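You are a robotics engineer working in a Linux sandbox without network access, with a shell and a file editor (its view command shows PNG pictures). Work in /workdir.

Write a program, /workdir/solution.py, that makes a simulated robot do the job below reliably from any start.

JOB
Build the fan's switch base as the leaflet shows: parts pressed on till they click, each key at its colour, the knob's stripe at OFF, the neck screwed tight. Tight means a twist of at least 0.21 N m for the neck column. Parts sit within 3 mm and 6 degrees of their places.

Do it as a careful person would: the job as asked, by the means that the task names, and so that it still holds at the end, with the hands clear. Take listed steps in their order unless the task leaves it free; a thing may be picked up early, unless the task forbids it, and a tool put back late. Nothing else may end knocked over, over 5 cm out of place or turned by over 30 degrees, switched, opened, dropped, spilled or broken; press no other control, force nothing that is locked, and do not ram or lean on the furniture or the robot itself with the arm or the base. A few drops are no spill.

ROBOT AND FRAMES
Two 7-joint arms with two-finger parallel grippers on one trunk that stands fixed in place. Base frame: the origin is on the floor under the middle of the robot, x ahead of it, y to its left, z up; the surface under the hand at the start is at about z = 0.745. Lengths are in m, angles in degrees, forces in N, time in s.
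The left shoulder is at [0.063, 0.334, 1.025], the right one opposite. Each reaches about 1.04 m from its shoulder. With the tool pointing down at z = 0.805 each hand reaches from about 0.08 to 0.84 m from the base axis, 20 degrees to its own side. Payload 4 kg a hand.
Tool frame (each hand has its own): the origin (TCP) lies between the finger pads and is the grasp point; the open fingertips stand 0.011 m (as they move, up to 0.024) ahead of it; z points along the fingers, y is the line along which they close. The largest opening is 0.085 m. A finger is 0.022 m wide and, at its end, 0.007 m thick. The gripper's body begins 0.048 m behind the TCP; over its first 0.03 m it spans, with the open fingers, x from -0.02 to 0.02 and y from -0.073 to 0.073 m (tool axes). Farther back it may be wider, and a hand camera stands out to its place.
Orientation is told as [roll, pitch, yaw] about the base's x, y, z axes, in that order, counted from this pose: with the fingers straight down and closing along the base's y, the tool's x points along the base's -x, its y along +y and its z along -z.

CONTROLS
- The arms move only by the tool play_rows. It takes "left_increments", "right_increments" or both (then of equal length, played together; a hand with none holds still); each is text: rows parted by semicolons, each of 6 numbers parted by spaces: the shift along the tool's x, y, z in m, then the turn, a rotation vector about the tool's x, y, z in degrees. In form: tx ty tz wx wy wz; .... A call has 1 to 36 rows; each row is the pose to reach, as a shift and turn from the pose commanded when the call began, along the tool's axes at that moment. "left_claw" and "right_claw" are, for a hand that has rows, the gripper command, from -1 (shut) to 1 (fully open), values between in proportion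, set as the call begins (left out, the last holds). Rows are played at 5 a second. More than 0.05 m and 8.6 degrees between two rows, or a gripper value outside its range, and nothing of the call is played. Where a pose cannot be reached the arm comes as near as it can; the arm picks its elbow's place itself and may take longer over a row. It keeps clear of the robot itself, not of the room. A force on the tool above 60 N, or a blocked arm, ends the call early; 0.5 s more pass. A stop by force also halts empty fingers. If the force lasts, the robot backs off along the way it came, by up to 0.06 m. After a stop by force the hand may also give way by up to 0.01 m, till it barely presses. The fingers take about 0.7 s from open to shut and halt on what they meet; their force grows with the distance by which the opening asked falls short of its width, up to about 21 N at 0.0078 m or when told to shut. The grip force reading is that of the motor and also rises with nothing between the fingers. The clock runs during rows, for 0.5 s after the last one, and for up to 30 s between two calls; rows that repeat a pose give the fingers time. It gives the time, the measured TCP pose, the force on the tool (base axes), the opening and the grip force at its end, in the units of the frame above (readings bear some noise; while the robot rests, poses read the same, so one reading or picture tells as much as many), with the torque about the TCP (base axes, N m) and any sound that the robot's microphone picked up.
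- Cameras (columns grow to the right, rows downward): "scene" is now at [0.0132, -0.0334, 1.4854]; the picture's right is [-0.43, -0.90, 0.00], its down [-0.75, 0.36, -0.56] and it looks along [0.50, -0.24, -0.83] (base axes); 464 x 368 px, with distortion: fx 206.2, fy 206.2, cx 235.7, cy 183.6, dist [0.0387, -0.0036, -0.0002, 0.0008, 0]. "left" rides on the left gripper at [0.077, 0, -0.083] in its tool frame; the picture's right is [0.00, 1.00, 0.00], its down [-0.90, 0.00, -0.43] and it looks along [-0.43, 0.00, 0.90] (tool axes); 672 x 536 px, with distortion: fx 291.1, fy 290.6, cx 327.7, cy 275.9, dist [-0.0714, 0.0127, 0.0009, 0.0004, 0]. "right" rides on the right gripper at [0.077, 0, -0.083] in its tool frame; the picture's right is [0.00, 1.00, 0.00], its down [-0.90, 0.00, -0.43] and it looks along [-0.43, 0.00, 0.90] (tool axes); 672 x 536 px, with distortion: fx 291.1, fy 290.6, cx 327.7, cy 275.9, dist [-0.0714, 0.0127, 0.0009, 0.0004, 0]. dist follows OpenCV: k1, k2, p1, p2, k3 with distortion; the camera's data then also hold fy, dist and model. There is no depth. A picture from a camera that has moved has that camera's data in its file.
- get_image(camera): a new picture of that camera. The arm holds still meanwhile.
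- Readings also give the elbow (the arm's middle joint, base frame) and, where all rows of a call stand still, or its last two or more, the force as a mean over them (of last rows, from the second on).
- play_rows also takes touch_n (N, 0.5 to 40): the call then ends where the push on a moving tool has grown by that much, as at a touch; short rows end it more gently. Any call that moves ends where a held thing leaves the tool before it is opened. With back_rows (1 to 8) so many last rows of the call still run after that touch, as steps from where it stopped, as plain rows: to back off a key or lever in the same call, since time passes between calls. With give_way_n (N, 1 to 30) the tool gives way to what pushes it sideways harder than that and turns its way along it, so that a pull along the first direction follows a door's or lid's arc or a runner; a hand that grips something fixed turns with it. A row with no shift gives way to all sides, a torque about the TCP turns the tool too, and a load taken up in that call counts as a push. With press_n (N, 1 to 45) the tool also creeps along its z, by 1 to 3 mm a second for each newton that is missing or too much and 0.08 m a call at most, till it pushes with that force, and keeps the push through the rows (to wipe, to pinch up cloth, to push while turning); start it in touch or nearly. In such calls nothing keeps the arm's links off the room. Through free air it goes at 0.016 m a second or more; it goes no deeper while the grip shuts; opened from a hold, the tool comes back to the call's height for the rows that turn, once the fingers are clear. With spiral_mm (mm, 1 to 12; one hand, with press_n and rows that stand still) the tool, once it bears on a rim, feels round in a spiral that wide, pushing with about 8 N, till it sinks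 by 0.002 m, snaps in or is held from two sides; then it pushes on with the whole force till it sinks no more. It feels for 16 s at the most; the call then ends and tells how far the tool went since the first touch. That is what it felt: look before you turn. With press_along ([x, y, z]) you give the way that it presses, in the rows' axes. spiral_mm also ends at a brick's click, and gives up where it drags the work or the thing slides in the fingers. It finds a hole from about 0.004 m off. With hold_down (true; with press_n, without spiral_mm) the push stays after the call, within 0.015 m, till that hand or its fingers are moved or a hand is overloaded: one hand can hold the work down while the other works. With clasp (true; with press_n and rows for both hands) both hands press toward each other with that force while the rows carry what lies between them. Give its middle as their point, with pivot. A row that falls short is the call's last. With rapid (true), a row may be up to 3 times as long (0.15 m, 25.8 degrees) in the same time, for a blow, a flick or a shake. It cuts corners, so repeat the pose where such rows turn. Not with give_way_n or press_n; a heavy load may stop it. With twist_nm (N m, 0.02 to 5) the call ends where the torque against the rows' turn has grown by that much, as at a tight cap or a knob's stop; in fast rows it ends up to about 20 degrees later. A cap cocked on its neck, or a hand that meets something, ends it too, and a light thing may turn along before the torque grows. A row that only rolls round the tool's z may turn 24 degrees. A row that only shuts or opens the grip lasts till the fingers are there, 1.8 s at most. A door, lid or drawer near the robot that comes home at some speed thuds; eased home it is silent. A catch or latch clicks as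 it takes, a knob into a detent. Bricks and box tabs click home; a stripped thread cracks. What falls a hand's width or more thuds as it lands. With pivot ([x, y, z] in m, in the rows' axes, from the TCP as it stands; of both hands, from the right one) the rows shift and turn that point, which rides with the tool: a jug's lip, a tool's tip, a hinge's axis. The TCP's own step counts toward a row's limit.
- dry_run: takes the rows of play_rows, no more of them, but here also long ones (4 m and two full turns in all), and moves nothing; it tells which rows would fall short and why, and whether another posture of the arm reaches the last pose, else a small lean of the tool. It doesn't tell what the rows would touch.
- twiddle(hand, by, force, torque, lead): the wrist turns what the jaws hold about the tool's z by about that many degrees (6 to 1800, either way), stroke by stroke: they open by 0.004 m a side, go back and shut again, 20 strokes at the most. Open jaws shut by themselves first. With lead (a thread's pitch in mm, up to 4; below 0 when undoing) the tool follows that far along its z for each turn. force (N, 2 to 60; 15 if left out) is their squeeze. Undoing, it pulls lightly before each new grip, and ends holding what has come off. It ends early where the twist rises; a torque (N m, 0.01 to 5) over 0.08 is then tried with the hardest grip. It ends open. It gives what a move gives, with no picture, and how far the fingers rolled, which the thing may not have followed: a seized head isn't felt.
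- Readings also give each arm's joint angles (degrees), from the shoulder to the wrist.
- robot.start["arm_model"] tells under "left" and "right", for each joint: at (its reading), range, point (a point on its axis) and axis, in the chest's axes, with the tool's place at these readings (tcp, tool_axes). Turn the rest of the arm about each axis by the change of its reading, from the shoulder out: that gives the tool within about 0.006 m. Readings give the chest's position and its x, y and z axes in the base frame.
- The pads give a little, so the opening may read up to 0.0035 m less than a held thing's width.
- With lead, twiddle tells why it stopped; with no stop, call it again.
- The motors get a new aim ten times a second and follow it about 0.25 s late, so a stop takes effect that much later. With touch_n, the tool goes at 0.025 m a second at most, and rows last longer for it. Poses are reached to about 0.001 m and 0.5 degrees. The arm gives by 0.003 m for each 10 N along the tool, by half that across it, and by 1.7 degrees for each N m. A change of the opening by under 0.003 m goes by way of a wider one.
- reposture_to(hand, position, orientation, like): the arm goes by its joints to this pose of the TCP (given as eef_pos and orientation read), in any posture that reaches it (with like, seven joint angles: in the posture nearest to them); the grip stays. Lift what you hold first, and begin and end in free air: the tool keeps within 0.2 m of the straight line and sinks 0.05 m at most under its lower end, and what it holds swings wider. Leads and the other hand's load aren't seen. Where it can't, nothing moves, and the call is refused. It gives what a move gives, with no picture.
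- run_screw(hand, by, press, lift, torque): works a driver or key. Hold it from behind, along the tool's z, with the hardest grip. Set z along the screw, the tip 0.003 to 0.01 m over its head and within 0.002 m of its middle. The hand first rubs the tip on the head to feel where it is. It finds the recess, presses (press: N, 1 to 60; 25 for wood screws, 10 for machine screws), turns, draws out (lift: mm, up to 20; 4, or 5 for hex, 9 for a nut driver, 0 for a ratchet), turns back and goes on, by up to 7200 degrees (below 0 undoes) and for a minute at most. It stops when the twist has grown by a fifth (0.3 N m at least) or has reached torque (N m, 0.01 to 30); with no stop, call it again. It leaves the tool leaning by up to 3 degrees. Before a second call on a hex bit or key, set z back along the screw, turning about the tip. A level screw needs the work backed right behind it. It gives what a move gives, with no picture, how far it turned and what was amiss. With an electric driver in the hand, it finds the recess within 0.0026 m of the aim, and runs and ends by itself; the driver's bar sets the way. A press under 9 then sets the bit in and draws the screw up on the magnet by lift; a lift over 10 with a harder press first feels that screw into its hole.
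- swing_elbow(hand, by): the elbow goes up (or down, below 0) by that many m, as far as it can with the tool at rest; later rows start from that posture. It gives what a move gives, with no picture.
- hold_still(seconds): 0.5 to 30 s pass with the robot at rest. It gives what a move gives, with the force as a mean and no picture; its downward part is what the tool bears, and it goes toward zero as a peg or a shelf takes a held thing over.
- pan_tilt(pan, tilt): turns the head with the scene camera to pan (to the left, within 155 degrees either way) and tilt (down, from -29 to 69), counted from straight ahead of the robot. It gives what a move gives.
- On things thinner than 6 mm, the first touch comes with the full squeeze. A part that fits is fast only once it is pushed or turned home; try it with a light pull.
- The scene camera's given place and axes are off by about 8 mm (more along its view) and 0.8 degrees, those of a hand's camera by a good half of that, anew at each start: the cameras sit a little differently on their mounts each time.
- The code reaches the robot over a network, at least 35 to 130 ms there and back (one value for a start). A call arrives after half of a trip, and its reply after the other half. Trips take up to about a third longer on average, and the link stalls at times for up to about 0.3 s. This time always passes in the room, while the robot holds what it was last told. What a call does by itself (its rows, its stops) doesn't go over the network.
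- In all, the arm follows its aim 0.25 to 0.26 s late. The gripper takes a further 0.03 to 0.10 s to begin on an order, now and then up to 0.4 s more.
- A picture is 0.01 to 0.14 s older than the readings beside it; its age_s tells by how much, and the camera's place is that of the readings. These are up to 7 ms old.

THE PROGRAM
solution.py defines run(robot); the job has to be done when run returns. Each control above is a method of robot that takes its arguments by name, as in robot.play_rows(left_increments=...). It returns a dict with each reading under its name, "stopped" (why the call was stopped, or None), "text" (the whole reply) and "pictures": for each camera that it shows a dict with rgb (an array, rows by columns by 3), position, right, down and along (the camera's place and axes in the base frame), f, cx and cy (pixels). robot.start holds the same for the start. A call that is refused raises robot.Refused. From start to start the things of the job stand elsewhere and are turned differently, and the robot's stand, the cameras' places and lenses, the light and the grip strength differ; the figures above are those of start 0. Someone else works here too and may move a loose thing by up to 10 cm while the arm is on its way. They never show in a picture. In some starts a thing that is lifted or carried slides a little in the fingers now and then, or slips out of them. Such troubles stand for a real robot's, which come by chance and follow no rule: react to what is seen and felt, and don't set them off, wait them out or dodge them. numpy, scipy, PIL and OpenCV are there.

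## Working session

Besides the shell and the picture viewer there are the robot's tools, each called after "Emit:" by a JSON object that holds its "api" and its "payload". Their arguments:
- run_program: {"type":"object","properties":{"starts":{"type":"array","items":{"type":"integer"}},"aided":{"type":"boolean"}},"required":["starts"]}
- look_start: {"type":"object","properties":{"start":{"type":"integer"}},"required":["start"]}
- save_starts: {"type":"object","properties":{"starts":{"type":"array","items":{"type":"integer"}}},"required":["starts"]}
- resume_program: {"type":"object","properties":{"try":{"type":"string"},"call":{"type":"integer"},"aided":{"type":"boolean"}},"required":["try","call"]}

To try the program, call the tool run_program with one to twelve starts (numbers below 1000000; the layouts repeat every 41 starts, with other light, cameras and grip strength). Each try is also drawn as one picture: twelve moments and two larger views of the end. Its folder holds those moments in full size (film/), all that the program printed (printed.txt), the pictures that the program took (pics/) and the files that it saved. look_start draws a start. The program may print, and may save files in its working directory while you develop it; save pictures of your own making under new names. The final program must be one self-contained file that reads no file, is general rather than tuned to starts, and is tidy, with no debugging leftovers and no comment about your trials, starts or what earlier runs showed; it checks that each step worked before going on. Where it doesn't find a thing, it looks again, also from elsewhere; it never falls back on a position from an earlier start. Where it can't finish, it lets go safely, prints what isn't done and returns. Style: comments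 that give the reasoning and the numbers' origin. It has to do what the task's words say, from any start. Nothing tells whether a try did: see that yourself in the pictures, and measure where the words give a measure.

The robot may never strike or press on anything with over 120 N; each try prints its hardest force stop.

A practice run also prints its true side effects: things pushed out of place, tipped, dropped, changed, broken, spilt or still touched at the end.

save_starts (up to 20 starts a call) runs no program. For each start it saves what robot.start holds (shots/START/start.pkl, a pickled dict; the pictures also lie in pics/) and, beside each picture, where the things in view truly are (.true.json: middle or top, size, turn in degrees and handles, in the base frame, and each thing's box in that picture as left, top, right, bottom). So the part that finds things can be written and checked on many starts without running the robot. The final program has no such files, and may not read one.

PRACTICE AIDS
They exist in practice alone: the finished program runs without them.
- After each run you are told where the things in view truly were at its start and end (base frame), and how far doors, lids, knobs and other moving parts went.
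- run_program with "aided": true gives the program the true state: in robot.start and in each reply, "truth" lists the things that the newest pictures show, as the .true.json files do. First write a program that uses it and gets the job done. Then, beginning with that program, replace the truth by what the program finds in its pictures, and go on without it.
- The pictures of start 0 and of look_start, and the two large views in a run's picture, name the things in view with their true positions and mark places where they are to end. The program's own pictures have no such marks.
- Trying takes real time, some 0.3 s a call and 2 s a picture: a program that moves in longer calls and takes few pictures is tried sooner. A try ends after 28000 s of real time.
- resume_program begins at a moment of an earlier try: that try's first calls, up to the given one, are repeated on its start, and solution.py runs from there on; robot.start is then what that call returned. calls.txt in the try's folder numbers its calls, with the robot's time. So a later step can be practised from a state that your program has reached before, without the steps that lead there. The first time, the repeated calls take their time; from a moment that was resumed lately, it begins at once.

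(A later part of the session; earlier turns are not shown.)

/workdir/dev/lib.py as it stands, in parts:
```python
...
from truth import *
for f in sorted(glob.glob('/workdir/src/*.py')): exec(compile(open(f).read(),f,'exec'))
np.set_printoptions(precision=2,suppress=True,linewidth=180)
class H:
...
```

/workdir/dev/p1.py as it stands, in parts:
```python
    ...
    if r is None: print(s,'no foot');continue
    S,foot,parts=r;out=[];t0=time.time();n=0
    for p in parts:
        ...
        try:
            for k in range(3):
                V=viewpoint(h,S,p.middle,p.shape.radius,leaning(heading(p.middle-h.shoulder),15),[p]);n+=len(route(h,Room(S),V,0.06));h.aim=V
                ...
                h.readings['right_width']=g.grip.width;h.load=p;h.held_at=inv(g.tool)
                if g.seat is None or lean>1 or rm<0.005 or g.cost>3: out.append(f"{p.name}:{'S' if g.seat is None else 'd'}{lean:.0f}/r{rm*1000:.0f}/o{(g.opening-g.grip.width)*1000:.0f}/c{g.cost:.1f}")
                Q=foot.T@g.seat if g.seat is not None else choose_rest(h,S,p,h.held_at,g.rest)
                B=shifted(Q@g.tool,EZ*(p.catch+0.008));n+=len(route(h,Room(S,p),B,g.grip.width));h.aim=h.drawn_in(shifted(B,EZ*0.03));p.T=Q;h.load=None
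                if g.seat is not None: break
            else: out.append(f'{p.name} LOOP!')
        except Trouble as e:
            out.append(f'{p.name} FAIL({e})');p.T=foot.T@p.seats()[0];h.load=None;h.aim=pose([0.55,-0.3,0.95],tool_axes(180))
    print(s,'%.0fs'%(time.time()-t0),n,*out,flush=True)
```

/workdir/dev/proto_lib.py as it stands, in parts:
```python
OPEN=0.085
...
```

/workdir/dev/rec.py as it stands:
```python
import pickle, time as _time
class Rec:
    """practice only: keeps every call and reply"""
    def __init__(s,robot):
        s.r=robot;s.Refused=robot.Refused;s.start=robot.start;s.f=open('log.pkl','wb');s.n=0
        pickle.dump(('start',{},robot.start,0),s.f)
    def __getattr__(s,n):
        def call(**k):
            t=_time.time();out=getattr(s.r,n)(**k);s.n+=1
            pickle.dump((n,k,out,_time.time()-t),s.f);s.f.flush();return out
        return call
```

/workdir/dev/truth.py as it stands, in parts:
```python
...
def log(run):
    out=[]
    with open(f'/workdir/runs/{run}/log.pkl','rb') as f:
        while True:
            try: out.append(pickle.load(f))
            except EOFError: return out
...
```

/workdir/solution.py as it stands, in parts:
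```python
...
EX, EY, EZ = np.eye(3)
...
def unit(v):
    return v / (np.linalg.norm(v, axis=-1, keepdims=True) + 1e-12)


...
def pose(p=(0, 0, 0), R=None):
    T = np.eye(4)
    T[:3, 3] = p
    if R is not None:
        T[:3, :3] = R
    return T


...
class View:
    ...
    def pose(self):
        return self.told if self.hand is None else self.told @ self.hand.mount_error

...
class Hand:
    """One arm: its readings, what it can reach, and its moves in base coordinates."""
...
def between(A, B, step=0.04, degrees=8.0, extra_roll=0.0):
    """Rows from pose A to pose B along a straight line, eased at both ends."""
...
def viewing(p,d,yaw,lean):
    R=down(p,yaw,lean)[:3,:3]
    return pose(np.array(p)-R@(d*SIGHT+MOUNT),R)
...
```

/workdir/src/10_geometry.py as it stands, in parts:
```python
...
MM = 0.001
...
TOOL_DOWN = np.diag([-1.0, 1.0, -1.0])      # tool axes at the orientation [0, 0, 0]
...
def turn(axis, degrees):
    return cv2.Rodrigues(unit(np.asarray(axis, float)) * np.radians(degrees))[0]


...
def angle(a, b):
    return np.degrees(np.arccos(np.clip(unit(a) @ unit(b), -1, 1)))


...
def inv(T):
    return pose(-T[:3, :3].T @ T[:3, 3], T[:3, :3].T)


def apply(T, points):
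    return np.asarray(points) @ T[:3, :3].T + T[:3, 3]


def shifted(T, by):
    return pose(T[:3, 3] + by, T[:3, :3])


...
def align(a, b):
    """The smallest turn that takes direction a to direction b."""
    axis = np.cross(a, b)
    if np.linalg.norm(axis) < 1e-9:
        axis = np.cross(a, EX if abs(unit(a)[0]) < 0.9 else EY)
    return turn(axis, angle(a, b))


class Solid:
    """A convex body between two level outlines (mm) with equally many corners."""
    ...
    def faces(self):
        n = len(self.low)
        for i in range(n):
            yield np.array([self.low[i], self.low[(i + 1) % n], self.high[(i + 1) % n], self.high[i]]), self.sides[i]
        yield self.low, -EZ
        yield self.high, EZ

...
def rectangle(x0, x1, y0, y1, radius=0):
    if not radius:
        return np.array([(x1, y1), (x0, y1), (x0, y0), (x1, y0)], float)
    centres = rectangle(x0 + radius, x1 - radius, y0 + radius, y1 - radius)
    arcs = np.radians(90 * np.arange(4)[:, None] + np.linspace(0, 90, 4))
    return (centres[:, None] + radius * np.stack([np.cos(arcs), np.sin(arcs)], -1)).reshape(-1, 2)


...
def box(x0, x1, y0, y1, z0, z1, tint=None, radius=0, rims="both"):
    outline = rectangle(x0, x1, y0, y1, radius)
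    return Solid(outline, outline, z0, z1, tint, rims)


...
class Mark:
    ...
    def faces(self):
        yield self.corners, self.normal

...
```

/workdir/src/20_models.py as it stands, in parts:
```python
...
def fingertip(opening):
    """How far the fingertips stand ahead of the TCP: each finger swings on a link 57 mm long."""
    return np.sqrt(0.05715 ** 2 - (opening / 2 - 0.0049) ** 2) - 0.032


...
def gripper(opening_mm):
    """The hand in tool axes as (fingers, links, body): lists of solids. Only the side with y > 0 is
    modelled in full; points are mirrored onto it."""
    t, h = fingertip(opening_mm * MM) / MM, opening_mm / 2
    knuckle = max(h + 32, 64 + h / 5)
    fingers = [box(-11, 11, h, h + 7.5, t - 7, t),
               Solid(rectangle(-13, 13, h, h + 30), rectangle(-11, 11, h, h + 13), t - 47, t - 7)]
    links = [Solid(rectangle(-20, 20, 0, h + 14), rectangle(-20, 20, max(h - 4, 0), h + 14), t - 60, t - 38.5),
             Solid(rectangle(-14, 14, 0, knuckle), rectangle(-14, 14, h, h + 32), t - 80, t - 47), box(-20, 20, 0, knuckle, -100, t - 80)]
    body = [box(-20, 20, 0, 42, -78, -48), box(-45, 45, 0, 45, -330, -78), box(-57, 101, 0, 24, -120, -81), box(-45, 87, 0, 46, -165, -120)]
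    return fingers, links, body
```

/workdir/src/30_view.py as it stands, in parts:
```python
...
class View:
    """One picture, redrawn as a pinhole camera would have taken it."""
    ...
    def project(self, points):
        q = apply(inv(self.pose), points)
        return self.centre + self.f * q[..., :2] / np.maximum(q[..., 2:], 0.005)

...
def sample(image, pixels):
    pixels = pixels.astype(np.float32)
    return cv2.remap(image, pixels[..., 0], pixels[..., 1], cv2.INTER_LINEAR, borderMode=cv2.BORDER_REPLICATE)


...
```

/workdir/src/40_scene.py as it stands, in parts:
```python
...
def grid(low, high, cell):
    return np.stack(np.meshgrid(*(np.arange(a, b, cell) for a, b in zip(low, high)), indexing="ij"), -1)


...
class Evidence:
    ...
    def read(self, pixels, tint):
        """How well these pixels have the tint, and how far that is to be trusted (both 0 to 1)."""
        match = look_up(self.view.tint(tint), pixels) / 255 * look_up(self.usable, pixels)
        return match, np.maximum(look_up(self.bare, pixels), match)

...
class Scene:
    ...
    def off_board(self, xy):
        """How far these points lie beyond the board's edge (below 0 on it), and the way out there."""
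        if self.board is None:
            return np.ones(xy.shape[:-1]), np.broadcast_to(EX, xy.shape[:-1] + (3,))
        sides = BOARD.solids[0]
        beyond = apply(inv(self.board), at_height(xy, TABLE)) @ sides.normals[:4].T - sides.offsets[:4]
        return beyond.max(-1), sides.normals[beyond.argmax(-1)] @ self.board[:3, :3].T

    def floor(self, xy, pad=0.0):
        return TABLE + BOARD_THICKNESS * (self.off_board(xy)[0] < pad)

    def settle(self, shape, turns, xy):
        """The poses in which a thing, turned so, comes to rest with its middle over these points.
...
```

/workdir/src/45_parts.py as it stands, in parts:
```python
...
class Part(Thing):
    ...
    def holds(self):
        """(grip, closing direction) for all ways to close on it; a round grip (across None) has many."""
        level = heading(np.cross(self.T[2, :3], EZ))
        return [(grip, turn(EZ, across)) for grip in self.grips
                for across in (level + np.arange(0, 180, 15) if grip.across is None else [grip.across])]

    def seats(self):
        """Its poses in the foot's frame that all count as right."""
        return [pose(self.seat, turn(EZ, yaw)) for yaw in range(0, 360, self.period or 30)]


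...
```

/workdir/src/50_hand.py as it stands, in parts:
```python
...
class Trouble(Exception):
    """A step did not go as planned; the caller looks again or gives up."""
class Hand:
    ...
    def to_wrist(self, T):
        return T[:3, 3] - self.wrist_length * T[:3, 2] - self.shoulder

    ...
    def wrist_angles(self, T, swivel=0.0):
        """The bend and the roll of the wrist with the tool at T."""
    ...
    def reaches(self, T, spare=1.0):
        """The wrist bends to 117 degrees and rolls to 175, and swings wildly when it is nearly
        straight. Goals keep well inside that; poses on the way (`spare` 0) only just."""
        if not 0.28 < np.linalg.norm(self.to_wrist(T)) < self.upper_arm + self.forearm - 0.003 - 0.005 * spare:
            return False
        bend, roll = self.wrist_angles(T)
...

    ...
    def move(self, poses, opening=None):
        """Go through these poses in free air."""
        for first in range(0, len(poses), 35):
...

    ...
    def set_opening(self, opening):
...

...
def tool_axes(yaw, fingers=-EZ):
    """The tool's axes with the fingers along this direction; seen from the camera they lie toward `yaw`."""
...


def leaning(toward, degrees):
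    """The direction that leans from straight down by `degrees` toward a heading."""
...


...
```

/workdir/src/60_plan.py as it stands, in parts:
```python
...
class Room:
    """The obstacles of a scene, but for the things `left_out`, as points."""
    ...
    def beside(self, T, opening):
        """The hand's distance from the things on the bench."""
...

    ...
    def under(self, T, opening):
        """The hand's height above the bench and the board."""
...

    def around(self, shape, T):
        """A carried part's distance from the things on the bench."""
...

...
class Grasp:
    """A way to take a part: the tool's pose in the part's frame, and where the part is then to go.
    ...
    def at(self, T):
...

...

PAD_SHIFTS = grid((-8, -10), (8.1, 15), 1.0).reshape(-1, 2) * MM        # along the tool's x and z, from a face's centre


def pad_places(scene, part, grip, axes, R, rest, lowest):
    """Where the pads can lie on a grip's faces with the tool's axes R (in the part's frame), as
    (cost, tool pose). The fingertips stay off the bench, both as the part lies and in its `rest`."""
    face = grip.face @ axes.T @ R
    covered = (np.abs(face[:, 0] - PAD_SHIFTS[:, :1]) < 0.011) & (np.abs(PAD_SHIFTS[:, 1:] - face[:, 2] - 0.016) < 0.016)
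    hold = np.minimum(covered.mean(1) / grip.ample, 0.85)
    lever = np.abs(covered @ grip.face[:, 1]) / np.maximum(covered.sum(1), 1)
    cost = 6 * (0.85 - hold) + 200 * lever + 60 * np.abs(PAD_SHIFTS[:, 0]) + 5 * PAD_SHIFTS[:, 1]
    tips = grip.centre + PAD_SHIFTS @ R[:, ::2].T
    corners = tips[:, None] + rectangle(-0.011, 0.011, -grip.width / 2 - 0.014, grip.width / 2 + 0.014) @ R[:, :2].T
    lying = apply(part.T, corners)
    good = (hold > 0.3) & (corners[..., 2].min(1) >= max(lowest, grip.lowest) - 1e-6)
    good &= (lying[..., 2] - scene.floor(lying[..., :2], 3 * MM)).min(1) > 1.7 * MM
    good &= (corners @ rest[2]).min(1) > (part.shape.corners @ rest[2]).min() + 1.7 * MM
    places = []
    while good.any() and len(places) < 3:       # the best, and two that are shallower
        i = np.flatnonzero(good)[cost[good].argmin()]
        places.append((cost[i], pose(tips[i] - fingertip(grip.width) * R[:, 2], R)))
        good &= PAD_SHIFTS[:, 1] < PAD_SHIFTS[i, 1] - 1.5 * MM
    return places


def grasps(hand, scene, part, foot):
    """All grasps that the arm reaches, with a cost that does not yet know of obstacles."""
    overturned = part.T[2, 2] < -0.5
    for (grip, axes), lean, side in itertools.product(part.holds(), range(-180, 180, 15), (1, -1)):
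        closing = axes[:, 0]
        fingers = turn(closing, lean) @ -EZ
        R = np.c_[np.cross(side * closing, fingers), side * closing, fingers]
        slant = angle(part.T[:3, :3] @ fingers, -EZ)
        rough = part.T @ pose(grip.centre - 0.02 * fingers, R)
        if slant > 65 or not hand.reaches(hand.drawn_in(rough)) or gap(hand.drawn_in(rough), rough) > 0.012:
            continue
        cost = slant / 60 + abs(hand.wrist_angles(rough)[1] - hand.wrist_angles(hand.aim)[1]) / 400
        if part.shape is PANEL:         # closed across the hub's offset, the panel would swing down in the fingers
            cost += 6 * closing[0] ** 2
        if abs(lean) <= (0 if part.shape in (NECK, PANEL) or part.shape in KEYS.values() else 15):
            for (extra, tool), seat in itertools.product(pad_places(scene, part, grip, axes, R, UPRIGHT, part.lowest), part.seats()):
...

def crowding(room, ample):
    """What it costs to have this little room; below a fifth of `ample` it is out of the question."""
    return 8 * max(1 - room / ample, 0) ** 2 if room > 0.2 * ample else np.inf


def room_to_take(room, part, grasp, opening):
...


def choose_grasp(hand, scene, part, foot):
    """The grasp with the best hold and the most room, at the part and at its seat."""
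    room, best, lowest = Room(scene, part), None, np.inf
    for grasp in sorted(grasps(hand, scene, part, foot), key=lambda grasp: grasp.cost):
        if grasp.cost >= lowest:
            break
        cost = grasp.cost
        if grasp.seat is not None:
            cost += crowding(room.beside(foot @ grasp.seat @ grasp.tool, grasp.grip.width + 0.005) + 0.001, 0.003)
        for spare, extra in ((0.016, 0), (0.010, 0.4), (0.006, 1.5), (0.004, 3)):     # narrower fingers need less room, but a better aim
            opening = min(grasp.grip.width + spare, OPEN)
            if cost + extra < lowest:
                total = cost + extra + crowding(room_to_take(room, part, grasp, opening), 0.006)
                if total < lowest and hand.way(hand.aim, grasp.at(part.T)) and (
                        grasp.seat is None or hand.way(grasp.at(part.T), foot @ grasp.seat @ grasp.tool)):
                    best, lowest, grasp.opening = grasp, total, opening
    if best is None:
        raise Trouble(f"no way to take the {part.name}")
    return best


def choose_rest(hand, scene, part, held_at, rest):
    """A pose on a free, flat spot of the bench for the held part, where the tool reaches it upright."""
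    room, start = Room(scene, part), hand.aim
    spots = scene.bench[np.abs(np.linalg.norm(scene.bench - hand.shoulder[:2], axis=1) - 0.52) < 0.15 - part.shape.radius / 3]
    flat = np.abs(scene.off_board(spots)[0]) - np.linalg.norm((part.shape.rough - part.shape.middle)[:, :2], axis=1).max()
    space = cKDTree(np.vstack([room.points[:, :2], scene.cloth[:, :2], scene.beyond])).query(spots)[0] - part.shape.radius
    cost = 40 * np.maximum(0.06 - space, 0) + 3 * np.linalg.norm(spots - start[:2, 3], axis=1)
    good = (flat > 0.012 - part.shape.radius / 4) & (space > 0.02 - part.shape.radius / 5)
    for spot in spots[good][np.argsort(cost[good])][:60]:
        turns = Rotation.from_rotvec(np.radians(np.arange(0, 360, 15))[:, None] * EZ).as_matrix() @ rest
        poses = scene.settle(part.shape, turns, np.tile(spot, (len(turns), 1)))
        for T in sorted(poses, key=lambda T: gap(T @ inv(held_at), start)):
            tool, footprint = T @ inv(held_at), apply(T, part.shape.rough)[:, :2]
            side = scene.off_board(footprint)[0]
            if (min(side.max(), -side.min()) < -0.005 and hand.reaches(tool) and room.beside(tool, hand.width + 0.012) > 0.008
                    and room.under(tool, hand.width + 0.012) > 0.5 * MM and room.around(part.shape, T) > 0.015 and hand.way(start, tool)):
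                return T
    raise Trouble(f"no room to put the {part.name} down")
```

```bash
cd /workdir; cat > dev/build.py <<'E'
# python dev/build.py [extra.py]  -> solution.py (src + optional practice-only tail)
import sys,glob
txt=''.join(open(f).read() for f in sorted(glob.glob('/workdir/src/*.py')))
import re
txt=re.sub(r'\n{4,}','\n\n\n',txt)
for e in sys.argv[1:]: txt+='\n\n'+open(e).read()
open('/workdir/solution.py','w').write(txt)
E
cat > dev/t_side.py <<'E'
def run(robot):
    robot=Rec(robot);rd=dict(robot.start)
    R,L=Hand(robot,'right',rd),Hand(robot,'left',rd)
    def go(h,T,o=None):
        w=h.way(h.aim,T);print(h.name,w is not None,h.wrist_angles(T));h.move(w or between(h.aim,T,0.04),o)
    go(L,pose([0.45,0.25,1.1],tool_axes(0)))
    P=np.array([0.55,-0.15,1.0])
    go(R,pose(P,tool_axes(90)))
    f=unit(np.array([0,-1,-0.1]));x=unit(EZ-f[2]*f)
    go(L,viewing(P+[0,0,0.02],0.17,np.c_[x,np.cross(f,x),f]))
    for yaw in (270,180):
        go(R,pose(P,tool_axes(yaw)))
        for o in (0.085,0.04,0.0):
            R.set_opening(o);L.call('get_image',camera='left');print(R.width)
E
python dev/build.py dev/rec.py dev/t_side.py
```

```text
(no output)
```

Emit:
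{"api": "run_program", "payload": {"starts": [0]}}

```text
start 0: the program ran to its end; ended at 26 s after 17 calls; force stops 0; side effects: none; picture: runs/018_start0/film.png
truly, at the start (base frame, m): iron ballast weight middle [0.452, -0.119, 0.761], turned -8.0 degrees; top panel middle [0.71, -0.596, 0.763], turned -2.0 degrees; capacitor middle [0.474, -0.312, 0.766], turned 71.0 degrees; key switch block middle [0.552, -0.044, 0.774], turned 12.0 degrees; clockwork timer middle [0.509, 0.028, 0.774], turned -131.0 degrees; neck column middle [0.669, -0.128, 0.796], turned -145.0 degrees; speed key middle [0.387, -0.536, 0.752], turned -172.0 degrees; speed key middle [0.457, -0.386, 0.756], turned 104.0 degrees; speed key middle [0.514, -0.665, 0.752], turned -3.0 degrees; speed key middle [0.497, -0.519, 0.761], turned -177.0 degrees; timer knob middle [0.464, -0.233, 0.759], turned -96.0 degrees; lamp lens middle [0.789, -0.026, 0.752], turned -58.0 degrees; yellow t-shirt middle [0.561, 0.258, 0.777], its own corners (two of the hem, then the upper outer ends) [[0.54, 0.315, 0.746], [0.587, 0.265, 0.746], [0.551, 0.152, 0.749], [0.525, 0.23, 0.746]], the middle of its top edge [0.528, 0.243, 0.804], 18% lying open; desk fan foot middle [0.613, -0.28, 0.785], turned -90.0 degrees; switch parts board middle [0.613, -0.28, 0.749], turned -90.0 degrees
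truly, at the end (base frame, m): iron ballast weight middle [0.452, -0.119, 0.761], turned -8.0 degrees; top panel middle [0.71, -0.596, 0.763], turned -2.0 degrees; capacitor middle [0.474, -0.312, 0.766], turned 71.0 degrees; key switch block middle [0.552, -0.044, 0.774], turned 12.0 degrees; clockwork timer middle [0.509, 0.028, 0.774], turned -131.0 degrees; neck column middle [0.669, -0.128, 0.796], turned -145.0 degrees; speed key middle [0.387, -0.536, 0.752], turned -172.0 degrees; speed key middle [0.457, -0.386, 0.756], turned 104.0 degrees; speed key middle [0.497, -0.519, 0.761], turned -177.0 degrees; timer knob middle [0.464, -0.233, 0.759], turned -96.0 degrees; desk fan foot middle [0.613, -0.28, 0.785], turned -90.0 degrees; switch parts board middle [0.613, -0.28, 0.749], turned -90.0 degrees; yellow t-shirt middle [0.561, 0.258, 0.777], its own corners (two of the hem, then the upper outer ends) [[0.54, 0.315, 0.746], [0.587, 0.265, 0.746], [0.551, 0.152, 0.749], [0.525, 0.23, 0.746]], the middle of its top edge [0.528, 0.243, 0.804], 18% lying open; switch base leaflet middle [0.874, -0.273, 0.878], turned -88.0 degrees; green shorts middle [0.851, 0.215, 0.776], its own corners (two of the hem, then the upper outer ends) [[0.888, 0.184, 0.746], [0.925, 0.281, 0.747], [0.734, 0.28, 0.747], [0.809, 0.161, 0.747]], the middle of its top edge [0.75, 0.128, 0.746], 22% lying open
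left False (np.float64(84.91716897051352), np.float64(168.82520831026795))
right True (np.float64(76.17351798780345), np.float64(109.650038966804))
left True (np.float64(80.17688552958901), np.float64(151.62693504767924))
right True (np.float64(76.17351798780345), np.float64(-70.34996103301603))
0.0853
0.0394
0.0001
right True (np.float64(76.17351798780345), np.float64(19.65003896689393))
0.0852
0.0401
0.0
```

```bash
cd /workdir/dev; cat > g1.py <<'E'
from lib import *
L=log('018_start0');out=[];last=None
for n,k,r,t in L:
    if n=='play_rows': last=r
    if n=='get_image':
        h=H();v=View(r['pictures']['left'],h)
        T=pose(last['right_eef_pos'],Rotation.from_euler('xyz',last['right_orientation'],degrees=True).as_matrix()@TOOL_DOWN);w=last['right_width']
        # ortho view in the tool's mid plane
        side=abs(T[0,1])>0.5;res=0.25;A=np.arange(-80,80,res);Z=np.arange(-100,35,res);a,z=np.meshgrid(A,Z)
        P=np.stack([0*a,a,z],-1) if side else np.stack([a,0*a,z],-1)
        im=sample(v.rgb[...,::-1].copy(),v.project(apply(T,P*MM)));im=(255*(im/255.)**0.6).astype(np.uint8)
        f,l,b=gripper(round(w/MM))
        for s in f+l+b[:1]:
            for m in (1,-1):
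                c=s.corners*[1,m,1]/MM;q=np.c_[(c[:,1 if side else 0]+80)/res,(c[:,2]+100)/res].astype(np.int32)
                if m>0 or not side: cv2.polylines(im,[cv2.convexHull(q)],True,(0,255,0),1)
        out.append(im)
cv2.imwrite('/workdir/pics/side.png',np.vstack([np.hstack(out[:3]),np.hstack(out[3:])]))
E
python g1.py
```

```text
(no output)
```

View /workdir/pics/side.png

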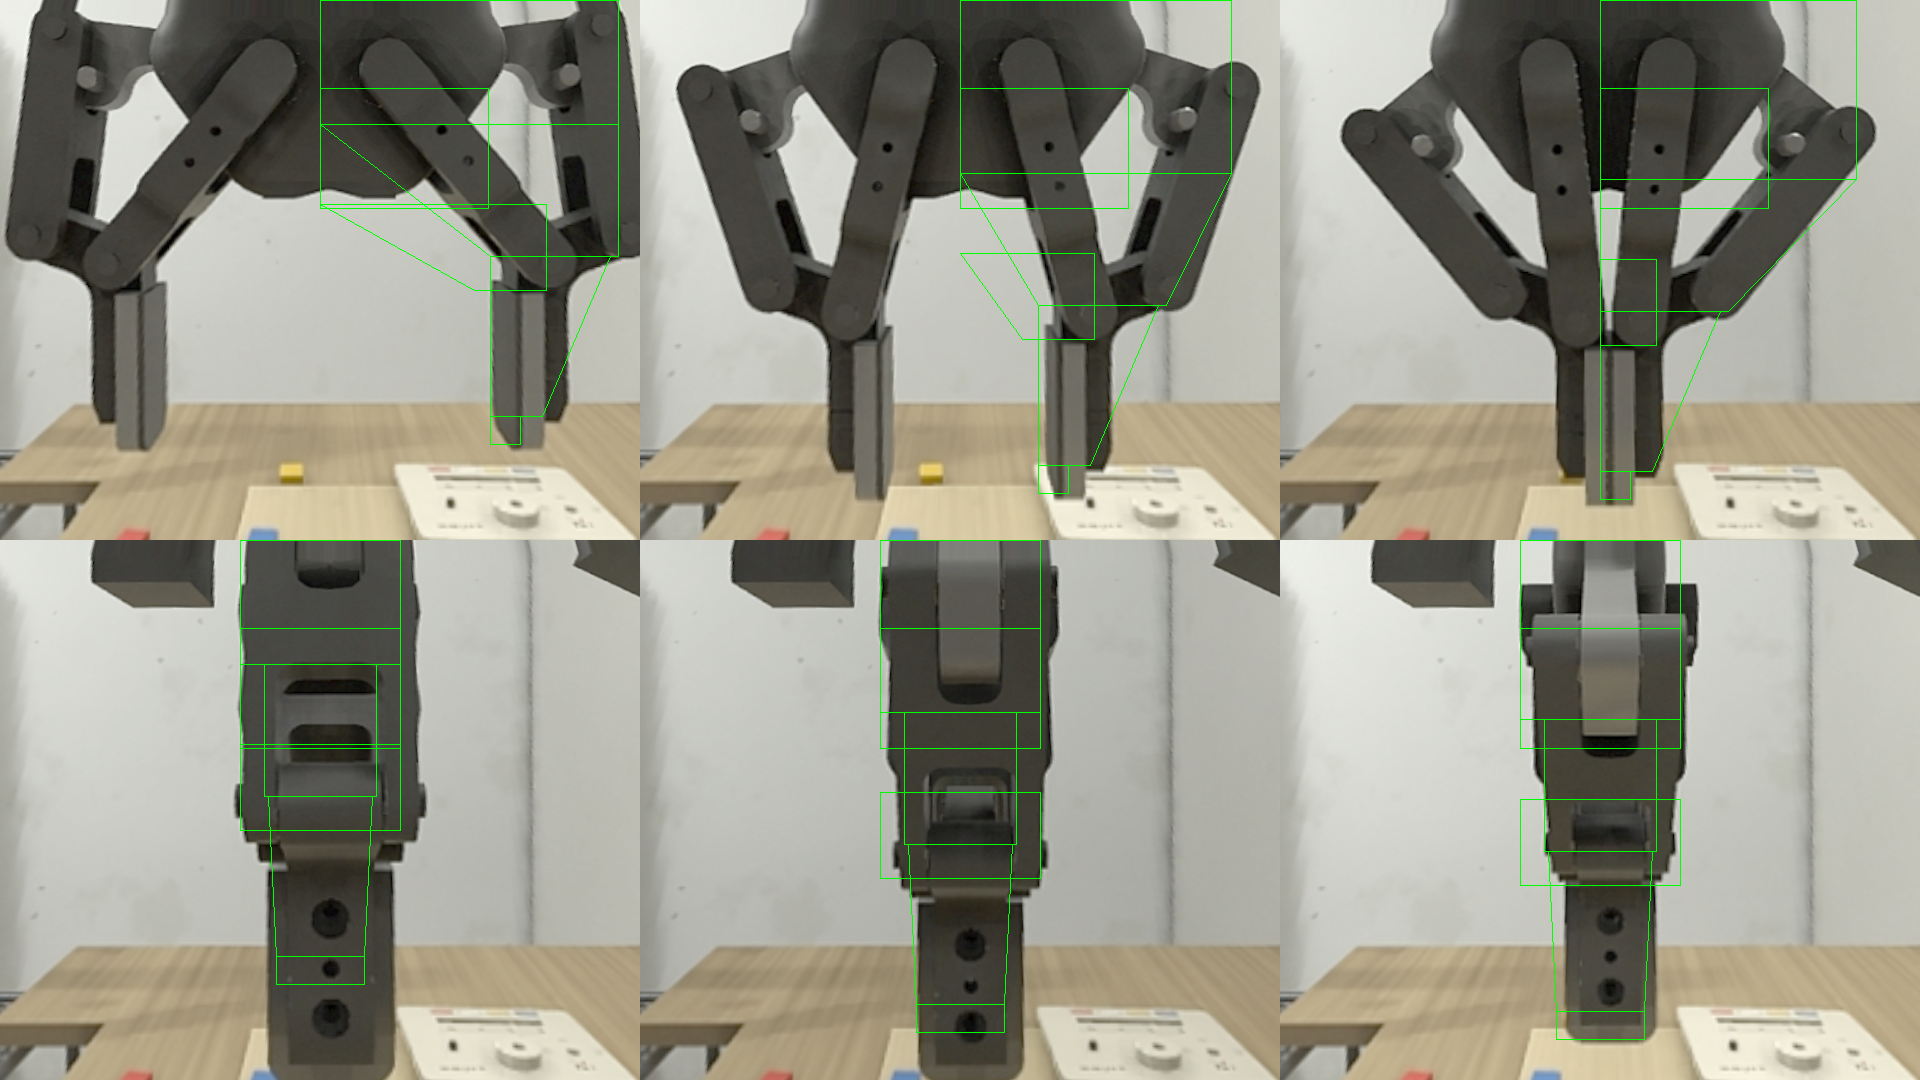

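```bash
cd /workdir; python - <<'E'
import re
p='src/20_models.py';s=open(p).read()
s=s.replace("""    fingers = [box(-11, 11, h, h + 7.5, t - 7, t),
               Solid(rectangle(-13, 13, h, h + 30), rectangle(-11, 11, h, h + 13), t - 47, t - 7)]""","""    fingers = [box(-11, 11, h, h + 7, t - 39, t),
               Solid(rectangle(-8, 8, h + 4, h + 30), rectangle(-8, 8, h + 4, h + 12.2), t - 47, t - 7)]""")
open(p,'w').write(s)
p='src/60_plan.py';s=open(p).read()
s=s.replace("len(places) < 3:       # the best, and two that are shallower","len(places) < 4:       # the best, and three that are shallower")
s=s.replace("grasp.grip.width + 0.005) + 0.001, 0.003)","grasp.grip.width + 0.004) + 0.001, 0.003)")
open(p,'w').write(s)
E
cd dev; export OMP_NUM_THREADS=1; (python p1.py $(seq 0 2 40) > /tmp/a.txt 2>&1 &) ; python p1.py $(seq 1 2 39) > /tmp/b.txt 2>&1; sleep 8; cat /tmp/a.txt /tmp/b.txt | sort -n
```

```text
0 6s 459 weight:S15/r22/o15/c6.1 white key:S0/r30/o10/c7.0 yellow key:S0/r30/o16/c5.3 knob:d15/r30/o16/c5.1 lens:d15/r6/o16/c3.2
1 8s 445 switch block:d15/r8/o16/c4.8 timer:S45/r20/o16/c7.4 neck:S60/r30/o16/c6.6 neck FAIL(no room to put the neck down) white key:S15/r30/o16/c7.2 blue key:S15/r30/o16/c7.8
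2 7s 429 weight:S30/r29/o15/c6.7 timer:d15/r19/o16/c4.9 panel:S15/r30/o16/c7.1
3 7s 355 capacitor:d15/r30/o16/c4.6 neck:S15/r30/o16/c5.5 knob:d15/r6/o16/c3.5
4 6s 390 capacitor:d15/r30/o16/c4.7 timer:S30/r28/o16/c7.1 panel:S15/r30/o16/c6.6
5 no foot
6 8s 522 weight:S45/r30/o16/c7.4 capacitor:S30/r17/o16/c7.2 panel:S15/r30/o16/c6.5 white key:S0/r30/o16/c5.5
7 6s 433 capacitor:S15/r25/o16/c6.1 timer:S45/r10/o16/c7.6 neck FAIL(no way to take the neck) white key:S30/r28/o16/c8.8 yellow key:S15/r30/o16/c7.1
8 8s 446 timer:d15/r30/o16/c4.3 panel:S30/r30/o16/c7.5 yellow key:S30/r30/o16/c8.4 lens:S60/r6/o16/c8.6
9 8s 453 weight:d15/r22/o16/c5.4 capacitor:S30/r27/o16/c8.1 switch block:d15/r7/o16/c5.0 timer FAIL(no way to take the timer) panel:S15/r30/o16/c7.3 knob:d0/r5/o16/c0.9
10 no foot
11 5s 366 capacitor:S30/r20/o16/c7.1 timer:d15/r12/o16/c4.5 neck FAIL(no way to take the neck) red key FAIL(no way to take the red key) white key:S30/r30/o16/c8.4 lens:d15/r30/o16/c3.1
12 7s 426 capacitor:S45/r18/o16/c7.7 timer:d15/r14/o16/c4.5 panel:S15/r30/o16/c6.5 blue key:S15/r30/o16/c7.0 knob:d15/r30/o16/c3.0
13 7s 385 weight:d15/r30/o16/c5.0 capacitor:d0/r4/o10/c3.7 timer:S15/r30/o16/c5.8 white key:S15/r30/o16/c6.8
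14 no foot
15 6s 434 weight:S15/r30/o16/c6.0 capacitor:d15/r30/o16/c4.6 neck:S60/r16/o16/c6.7 blue key:S15/r30/o16/c6.7
16 7s 435 weight:S30/r5/o16/c7.6 capacitor FAIL(no way to take the capacitor) red key:S15/r30/o16/c7.6 lens:d15/r30/o16/c3.1
17 7s 379 weight:d15/r30/o16/c5.0 switch block:d15/r30/o16/c5.0 timer:S45/r30/o16/c7.4 blue key:d0/r4/o10/c0.5
18 no foot
19 10s 431 capacitor:S0/r4/o10/c5.1 switch block:d15/r30/o16/c5.0 neck:S15/r30/o16/c5.5 blue key:S30/r30/o16/c8.1 lens:d15/r5/o10/c3.1
20 6s 361 weight:d15/r30/o16/c5.0 capacitor:d15/r30/o16/c4.4 switch block FAIL(no way to take the switch block) panel:S30/r30/o16/c8.6 white key:S0/r6/o16/c5.9
21 no foot
22 8s 366 capacitor FAIL(no way to take the capacitor) timer:d0/r4/o10/c3.4 blue key:S15/r30/o16/c8.3
23 6s 388 capacitor FAIL(no way to take the capacitor) timer:d15/r30/o16/c4.6 panel:S30/r30/o16/c7.5 yellow key:d0/r30/o16/c4.0
24 8s 425 switch block:d15/r30/o16/c4.9 timer:S15/r30/o16/c6.0 neck:S15/r30/o16/c5.5 white key:S0/r15/o16/c5.6
25 7s 393 switch block:S45/r30/o6/c9.9 neck FAIL(no way to take the neck) white key:S30/r30/o16/c8.5
26 7s 416 capacitor:S30/r6/o10/c7.0 red key:S15/r11/o16/c7.8 white key:S0/r17/o16/c5.3 lens FAIL(no way to take the lens)
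27 8s 506 weight:S60/r17/o15/c7.3 capacitor:S15/r9/o16/c6.2 panel:S15/r30/o16/c6.6 yellow key:S30/r30/o16/c8.3 knob:d15/r30/o16/c3.3
28 no foot
29 7s 441 weight:S30/r14/o15/c6.6 capacitor:d0/r6/o10/c3.0 timer:d15/r30/o16/c4.6 neck:S15/r30/o16/c5.5 white key:S15/r30/o16/c7.1
30 6s 337 capacitor FAIL(no way to take the capacitor) timer FAIL(no way to take the timer) panel:S15/r30/o16/c6.1 lens:d15/r30/o16/c3.1
31 6s 413 capacitor:d15/r10/o16/c4.5 switch block:d15/r30/o16/c4.5 neck:S30/r30/o16/c6.1 red key:S60/r30/o10/c11.0
32 7s 435 capacitor:S15/r30/o16/c6.1 timer:S30/r30/o16/c7.0 panel:S15/r30/o16/c7.1 yellow key:d0/r30/o16/c4.0 blue key:S0/r30/o16/c5.6 knob:d15/r23/o16/c3.2
33 5s 393 capacitor:S0/r9/o16/c5.1 white key:S15/r30/o16/c6.9 knob:d0/r5/o16/c0.5
34 6s 393 capacitor:d15/r16/o16/c4.6 neck:S15/r30/o16/c5.5 white key:S0/r5/o16/c5.3 lens:d15/r30/o16/c3.2
35 6s 461 capacitor:S15/r9/o16/c6.1 switch block:d15/r28/o16/c4.9 red key:S30/r30/o16/c8.6 white key:S15/r30/o16/c6.8 knob:d0/r3/o10/c1.2
36 7s 517 switch block:S45/r26/o6/c9.9 timer:S30/r30/o16/c6.9 panel:S15/r30/o16/c6.4 neck:S60/r18/o16/c7.5 red key:S15/r30/o16/c7.4
37 6s 446 capacitor:S15/r7/o16/c6.1 neck:S15/r30/o16/c5.5
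38 6s 455 neck:S15/r25/o16/c5.6 white key:S15/r29/o16/c6.8 yellow key:S15/r30/o16/c7.1 knob:d15/r30/o16/c3.1
39 4s 377 capacitor:S15/r17/o16/c6.1
40 no foot
```

```bash
cd /workdir; python - <<'E'
p='src/60_plan.py';s=open(p).read()
a=s.index("PAD_SHIFTS = grid");b=s.index("def crowding")
s=s[:a]+'''PAD_SHIFTS = grid((-8, -10), (8.1, 15), 1.0).reshape(-1, 2) * MM        # along the tool's x and z, from a face's centre


def pad_places(scene, part, grip, axes, R, rest=None):
    """Where the pads can lie on a grip's faces with the tool's axes R (in the part's frame), as
    (cost, tool pose). The fingertips stay off the bench. Put down in a `rest`, the part should
    meet the bench before they do, or at least be let go from no more than 5 mm above it."""
    face = grip.face @ axes.T @ R
    covered = (np.abs(face[:, 0] - PAD_SHIFTS[:, :1]) < 0.011) & (np.abs(PAD_SHIFTS[:, 1:] - face[:, 2] - 0.016) < 0.016)
    hold = np.minimum(covered.mean(1) / grip.ample, 0.85)
    lever = np.abs(covered @ grip.face[:, 1]) / np.maximum(covered.sum(1), 1)
    cost = 6 * (0.85 - hold) + 200 * lever + 60 * np.abs(PAD_SHIFTS[:, 0]) + 5 * PAD_SHIFTS[:, 1]
    tips = grip.centre + PAD_SHIFTS @ R[:, ::2].T
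    corners = tips[:, None] + rectangle(-0.011, 0.011, -grip.width / 2 - 0.014, grip.width / 2 + 0.014) @ R[:, :2].T
    lying = apply(part.T, corners)
    good = (hold > 0.25) & ((lying[..., 2] - scene.floor(lying[..., :2], 3 * MM)).min(1) > 1.7 * MM)
    good &= corners[..., 2].min(1) >= max(grip.lowest, part.lowest if rest is None else -1) - 1e-6
    if rest is not None:
        beneath = (part.shape.corners @ rest[2]).min() - (corners @ rest[2]).min(1)
        good, cost = good & (beneath < 5 * MM), cost + 600 * np.maximum(beneath + 1.5 * MM, 0)
    places = []
    while good.any() and len(places) < 4:       # the best, and three that are shallower
        i = np.flatnonzero(good)[cost[good].argmin()]
        places.append((cost[i], pose(tips[i] - fingertip(grip.width) * R[:, 2], R)))
        good &= PAD_SHIFTS[:, 1] < PAD_SHIFTS[i, 1] - 1.5 * MM
    return places


def grasps(hand, scene, part, foot, skews):
    """All grasps that the arm reaches, with a cost that does not yet know of obstacles. Only with the
    fingers straight down the part can it go to its seat. A part that has fallen over, or is so far
    off that the hand must lean, is first put down near by. A `skew` turns the fingers off its faces."""
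    up = part.T[2, :3]
    present = max([UPRIGHT, OVERTURNED] + ON_SIDES, key=lambda rest: rest[2] @ up) if part.period or up[2] > 0.7 else align(up * [1, 1, 0], EZ)
    for (grip, axes), lean, skew in itertools.product(part.holds(), [-8, 8, *range(-180, 180, 15)], skews):
        closing, fingers = turn(up, skew) @ axes[:, 0], turn(up, skew) @ turn(axes[:, 0], lean) @ -EZ
        slant = angle(fingers, -up)
        for side in (1, -1) if slant < 65 else ():
            R = np.c_[np.cross(side * closing, fingers), side * closing, fingers]
            rough = part.T @ pose(grip.centre - 0.02 * fingers, R)
            if not hand.reaches(shifted(rough, 0.015 * unit(-hand.to_wrist(rough)))):
                continue
            roll = hand.wrist_angles(rough)[1]
            cost = slant / 60 + abs(skew) / 8 + abs(roll - hand.wrist_angles(hand.aim)[1]) / 400
            if part.shape is PANEL:         # closed across the hub's offset, the panel would swing down in the fingers
                cost += 6 * closing[0] ** 2
            if lean == skew == 0:
                for (extra, tool), seat in itertools.product(pad_places(scene, part, grip, axes, R), part.seats()):
                    if hand.reaches(part.T @ tool) and hand.reaches(shifted(foot @ seat @ tool, EZ * (part.catch + 0.008))):
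                        yield Grasp(grip, tool, cost + extra + abs(hand.wrist_angles(foot @ seat @ tool)[1] - roll) / 400, seat=seat)
            better = turn(closing, -90 * np.sign(lean)) if present is OVERTURNED else UPRIGHT       # a quarter turn at a time
            for rest, delay in {0: (better, 5), int(present is not better): (present, 5 if present is better else 14)}.values():
                if angle(rest @ fingers, -EZ) < 65 and (rest is present or not skew):
                    for extra, tool in pad_places(scene, part, grip, axes, R, rest):
                        if hand.reaches(part.T @ tool):
                            yield Grasp(grip, tool, cost + extra + delay + angle(rest @ fingers, -EZ) / 60, rest=rest)


'''+s[b:]
a=s.index("def choose_grasp");
s=s[:a]+'''def choose_grasp(hand, scene, part, foot):
    """The grasp with the best hold and the most room, at the part and at its seat. Narrower fingers
    need less room, but a better aim."""
    room, best, lowest = Room(scene, part), None, np.inf
    for skews, spares in (((0,), {16: 0, 10: 0.4, 6: 1.5, 4: 3}), ((-30, -15, 15, 30), {45: 0, 35: 0.2, 25: 0.4, 16: 1})):
        for grasp in sorted(grasps(hand, scene, part, foot, skews), key=lambda grasp: grasp.cost) if lowest > 11 else ():
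            cost = grasp.cost
            if cost < lowest and grasp.seat is not None:
                cost += crowding(room.beside(foot @ grasp.seat @ grasp.tool, grasp.grip.width + 0.004) + 0.001, 0.003)
            for spare, extra in spares.items():
                opening = min(grasp.grip.width + spare * MM, OPEN)
                if cost + extra < lowest:
                    total = cost + extra + crowding(room_to_take(room, part, grasp, opening), 0.006)
                    if total < lowest and hand.way(hand.aim, grasp.at(part.T)):
                        best, lowest, grasp.opening = grasp, total, opening
    if best is None:
        raise Trouble(f"no way to take the {part.name}")
    return best


def choose_rest(hand, scene, part, rest):
    """The tool's pose for putting the held part down on a free, flat spot where the hand reaches it
    without leaning. A lying part is laid with its top toward the robot, whence it can be stood up."""
    room, start, opening = Room(scene, part), hand.aim, hand.width + 0.012
    spots = scene.bench[np.abs(np.linalg.norm(scene.bench - hand.shoulder[:2], axis=1) - 0.52) < 0.15 - part.shape.radius / 3]
    flat = np.abs(scene.off_board(spots)[0]) - np.linalg.norm((part.shape.rough - part.shape.middle)[:, :2], axis=1).max()
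    space = cKDTree(np.vstack([room.points[:, :2], scene.cloth[:, :2], scene.beyond])).query(spots)[0] - part.shape.radius
    cost = 40 * np.maximum(0.06 - space, 0) + 3 * np.linalg.norm(spots - start[:2, 3], axis=1)
    good = (flat > 0.012 - part.shape.radius / 4) & (space > 0.02 - part.shape.radius / 5)
    turns = Rotation.from_rotvec(np.radians(np.arange(0, 360, 15))[:, None] * EZ).as_matrix() @ rest
    for spot in spots[good][np.argsort(cost[good])][:150]:
        poses = scene.settle(part.shape, turns, np.tile(spot, (len(turns), 1)))
        for T in sorted(poses, key=lambda T: gap(T @ inv(hand.held_at), start)):
            tool, side = T @ inv(hand.held_at), scene.off_board(apply(T, part.shape.rough)[:, :2])[0]
            if (min(side.max(), -side.min()) < -0.005 and T[:2, 2] @ unit(hand.shoulder[:2] - spot) > 0.7 * np.linalg.norm(T[:2, 2]) - 0.01
                    and hand.reaches(tool) and room.under(tool, opening) > -0.006 and room.beside(tool, opening) > 0.008
                    and room.around(part.shape, T) > 0.015 and hand.way(start, tool)):
                return shifted(tool, EZ * max(-room.under(tool, opening), 0))
    raise Trouble(f"no room to put the {part.name} down")
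'''
open(p,'w').write(s)
p='dev/p1.py';s=open(p).read()
s=s.replace("choose_rest(h,S,p,h.held_at,g.rest)","choose_rest(h,S,p,g.rest)@h.held_at")
s=s.replace("for k in range(3):","for k in range(4):").replace("{'S' if g.seat is None else 'd'}","{('S' if g.rest is UPRIGHT else 'L') if g.seat is None else 'd'}")
s=s.replace("p.T=Q;h.load=None","p.T=Q if g.seat is not None else S.settle(p.shape,Q[None,:3,:3],apply(Q,p.shape.middle)[None,:2])[0];h.load=None")
s=s.replace("if g.seat is None or lean>1 or rm<0.005 or g.cost>3:","if (g.seat is None and (lean>31 or g.rest is not UPRIGHT or k)) or rm<0.005 or g.cost>(8.5 if g.seat is None else 3):")
s=s.replace("t0=time.time();n=0","t0=time.time();n=0;ns=0").replace("if g.seat is not None: break","if g.seat is not None: break\n                ns+=1").replace("(time.time()-t0),n,","(time.time()-t0),n,ns,")
open(p,'w').write(s)
E
cat > dev/pall.sh <<'E'
cd /workdir/dev; export OMP_NUM_THREADS=1; python p1.py $(seq 0 2 40) > /tmp/a.txt 2>&1 & python p1.py $(seq 1 2 39) > /tmp/b.txt 2>&1; wait; cat /tmp/a.txt /tmp/b.txt | sort -n
E
bash dev/pall.sh
```

```text
0 9s 529 12 white key:S8/r30/o16/c6.3 white key:S8/r30/o16/c6.3 white key:S8/r30/o16/c6.3 white key LOOP! knob:S8/r30/o16/c5.7 knob:S8/r30/o16/c5.7 knob:S8/r30/o16/c5.7 knob LOOP!
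1 7s 511 5 timer:S45/r20/o16/c7.2 neck:S60/r30/o16/c6.6 white key:S30/r30/o16/c8.6
2 6s 426 3
3 8s 374 3
4 6s 407 3
5 no foot
6 7s 522 4 weight:S45/r30/o16/c7.4
7 8s 561 9 timer:S45/r10/o16/c7.6 neck:L90/r12/o16/c14.4 neck:S60/r30/o16/c6.7 white key:S30/r27/o16/c8.6 yellow key:S8/r30/o16/c6.4 yellow key:S8/r30/o16/c6.4 yellow key:S8/r30/o16/c6.4 yellow key LOOP!
8 7s 461 4 lens:S60/r6/o16/c8.6
9 7s 484 4 timer FAIL(no way to take the timer) knob:d0/r5/o16/c0.9
10 no foot
11 10s 513 13 neck:L90/r8/o16/c14.8 neck:S60/r30/o16/c7.7 red key:S45/r17/o10/c11.4 white key:S8/r27/o10/c8.5 white key:S8/r30/o16/c6.1 white key:S8/r30/o16/c6.1 white key:S8/r30/o16/c6.1 white key LOOP! lens:S8/r30/o16/c6.1 lens:S8/r29/o16/c6.1 lens:S8/r30/o16/c6.1 lens LOOP!
12 7s 460 5 capacitor:S45/r16/o45/c9.5
13 7s 407 6 capacitor:d0/r4/o6/c1.6 white key:S8/r30/o16/c6.1 white key:S8/r30/o16/c6.1 white key:S8/r30/o16/c6.1 white key LOOP!
14 no foot
15 7s 446 7 neck:S60/r16/o16/c6.7 blue key:S8/r30/o16/c6.1 blue key:S8/r30/o16/c6.1 blue key:S8/r30/o16/c6.1 blue key LOOP!
16 8s 429 6 weight:S30/r5/o16/c7.6 capacitor:L75/r4/o10/c16.2 capacitor:S60/r30/o16/c10.4 capacitor FAIL(no room to put the capacitor down) red key:d0/r30/o16/c3.6 red key FAIL(the arm has no way to there) lens:S8/r30/o16/c6.1 lens:S8/r30/o16/c6.1 lens:S8/r30/o16/c6.1 lens LOOP!
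17 7s 435 7 timer:S45/r30/o16/c7.4 white key:S8/r30/o16/c6.1 white key:S8/r30/o16/c6.1 white key:S8/r30/o16/c6.1 white key LOOP!
18 no foot
19 7s 482 5
20 8s 489 5 switch block:S60/r20/o10/c10.7 panel:S30/r30/o16/c8.7
21 no foot
22 6s 431 2 capacitor:S60/r20/o45/c11.7 timer:d0/r4/o10/c3.6
23 6s 444 3 capacitor:S45/r4/o16/c9.7 yellow key:d0/r30/o16/c4.0
24 7s 434 7 white key:S8/r30/o16/c6.1 white key:S8/r30/o16/c6.1 white key:S8/r30/o16/c6.1 white key LOOP!
25 7s 501 5 switch block:S45/r30/o6/c9.9 neck:L105/r30/o16/c14.6 neck:S45/r30/o16/c8.8
26 9s 504 8 lens:L105/r12/o16/c14.8 lens:L105/r12/o16/c14.8 lens:L105/r12/o16/c14.8 lens:L105/r12/o16/c14.8 lens LOOP!
27 7s 519 5 weight:S60/r17/o15/c7.3
28 no foot
29 7s 455 7 capacitor:d0/r6/o10/c3.0 white key:S8/r30/o16/c6.2 white key:S8/r30/o16/c6.2 white key:S8/r30/o16/c6.2 white key LOOP!
30 7s 359 2 capacitor:S60/r17/o10/c12.8 capacitor FAIL(no room to put the capacitor down) timer FAIL(no way to take the timer)
31 6s 443 4 red key:S60/r30/o16/c10.5
32 7s 453 5 yellow key:d0/r30/o16/c4.0
33 6s 410 8 capacitor:S8/r30/o16/c5.5 capacitor:S8/r30/o16/c5.5 capacitor:S8/r30/o16/c5.5 capacitor LOOP! white key:S8/r30/o16/c6.1 white key:S8/r30/o16/c6.1 white key:S8/r30/o16/c6.1 white key LOOP! knob:d0/r5/o16/c0.5
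34 7s 406 4
35 9s 521 11 red key:S8/r30/o16/c9.0 red key:S8/r30/o16/c6.3 red key:S8/r30/o16/c6.3 red key:S8/r30/o16/c6.3 red key LOOP! knob:d0/r3/o10/c1.1 lens:S8/r29/o16/c6.1 lens:S8/r30/o16/c6.1 lens:S8/r29/o16/c6.1 lens LOOP!
36 8s 534 6 switch block:S45/r26/o6/c9.9 neck:S60/r18/o16/c7.5
37 5s 446 2
38 8s 464 7 white key:S8/r30/o16/c6.1 white key:S8/r30/o16/c6.1 white key:S8/r30/o16/c6.1 white key LOOP!
39 5s 379 1
40 no foot
```

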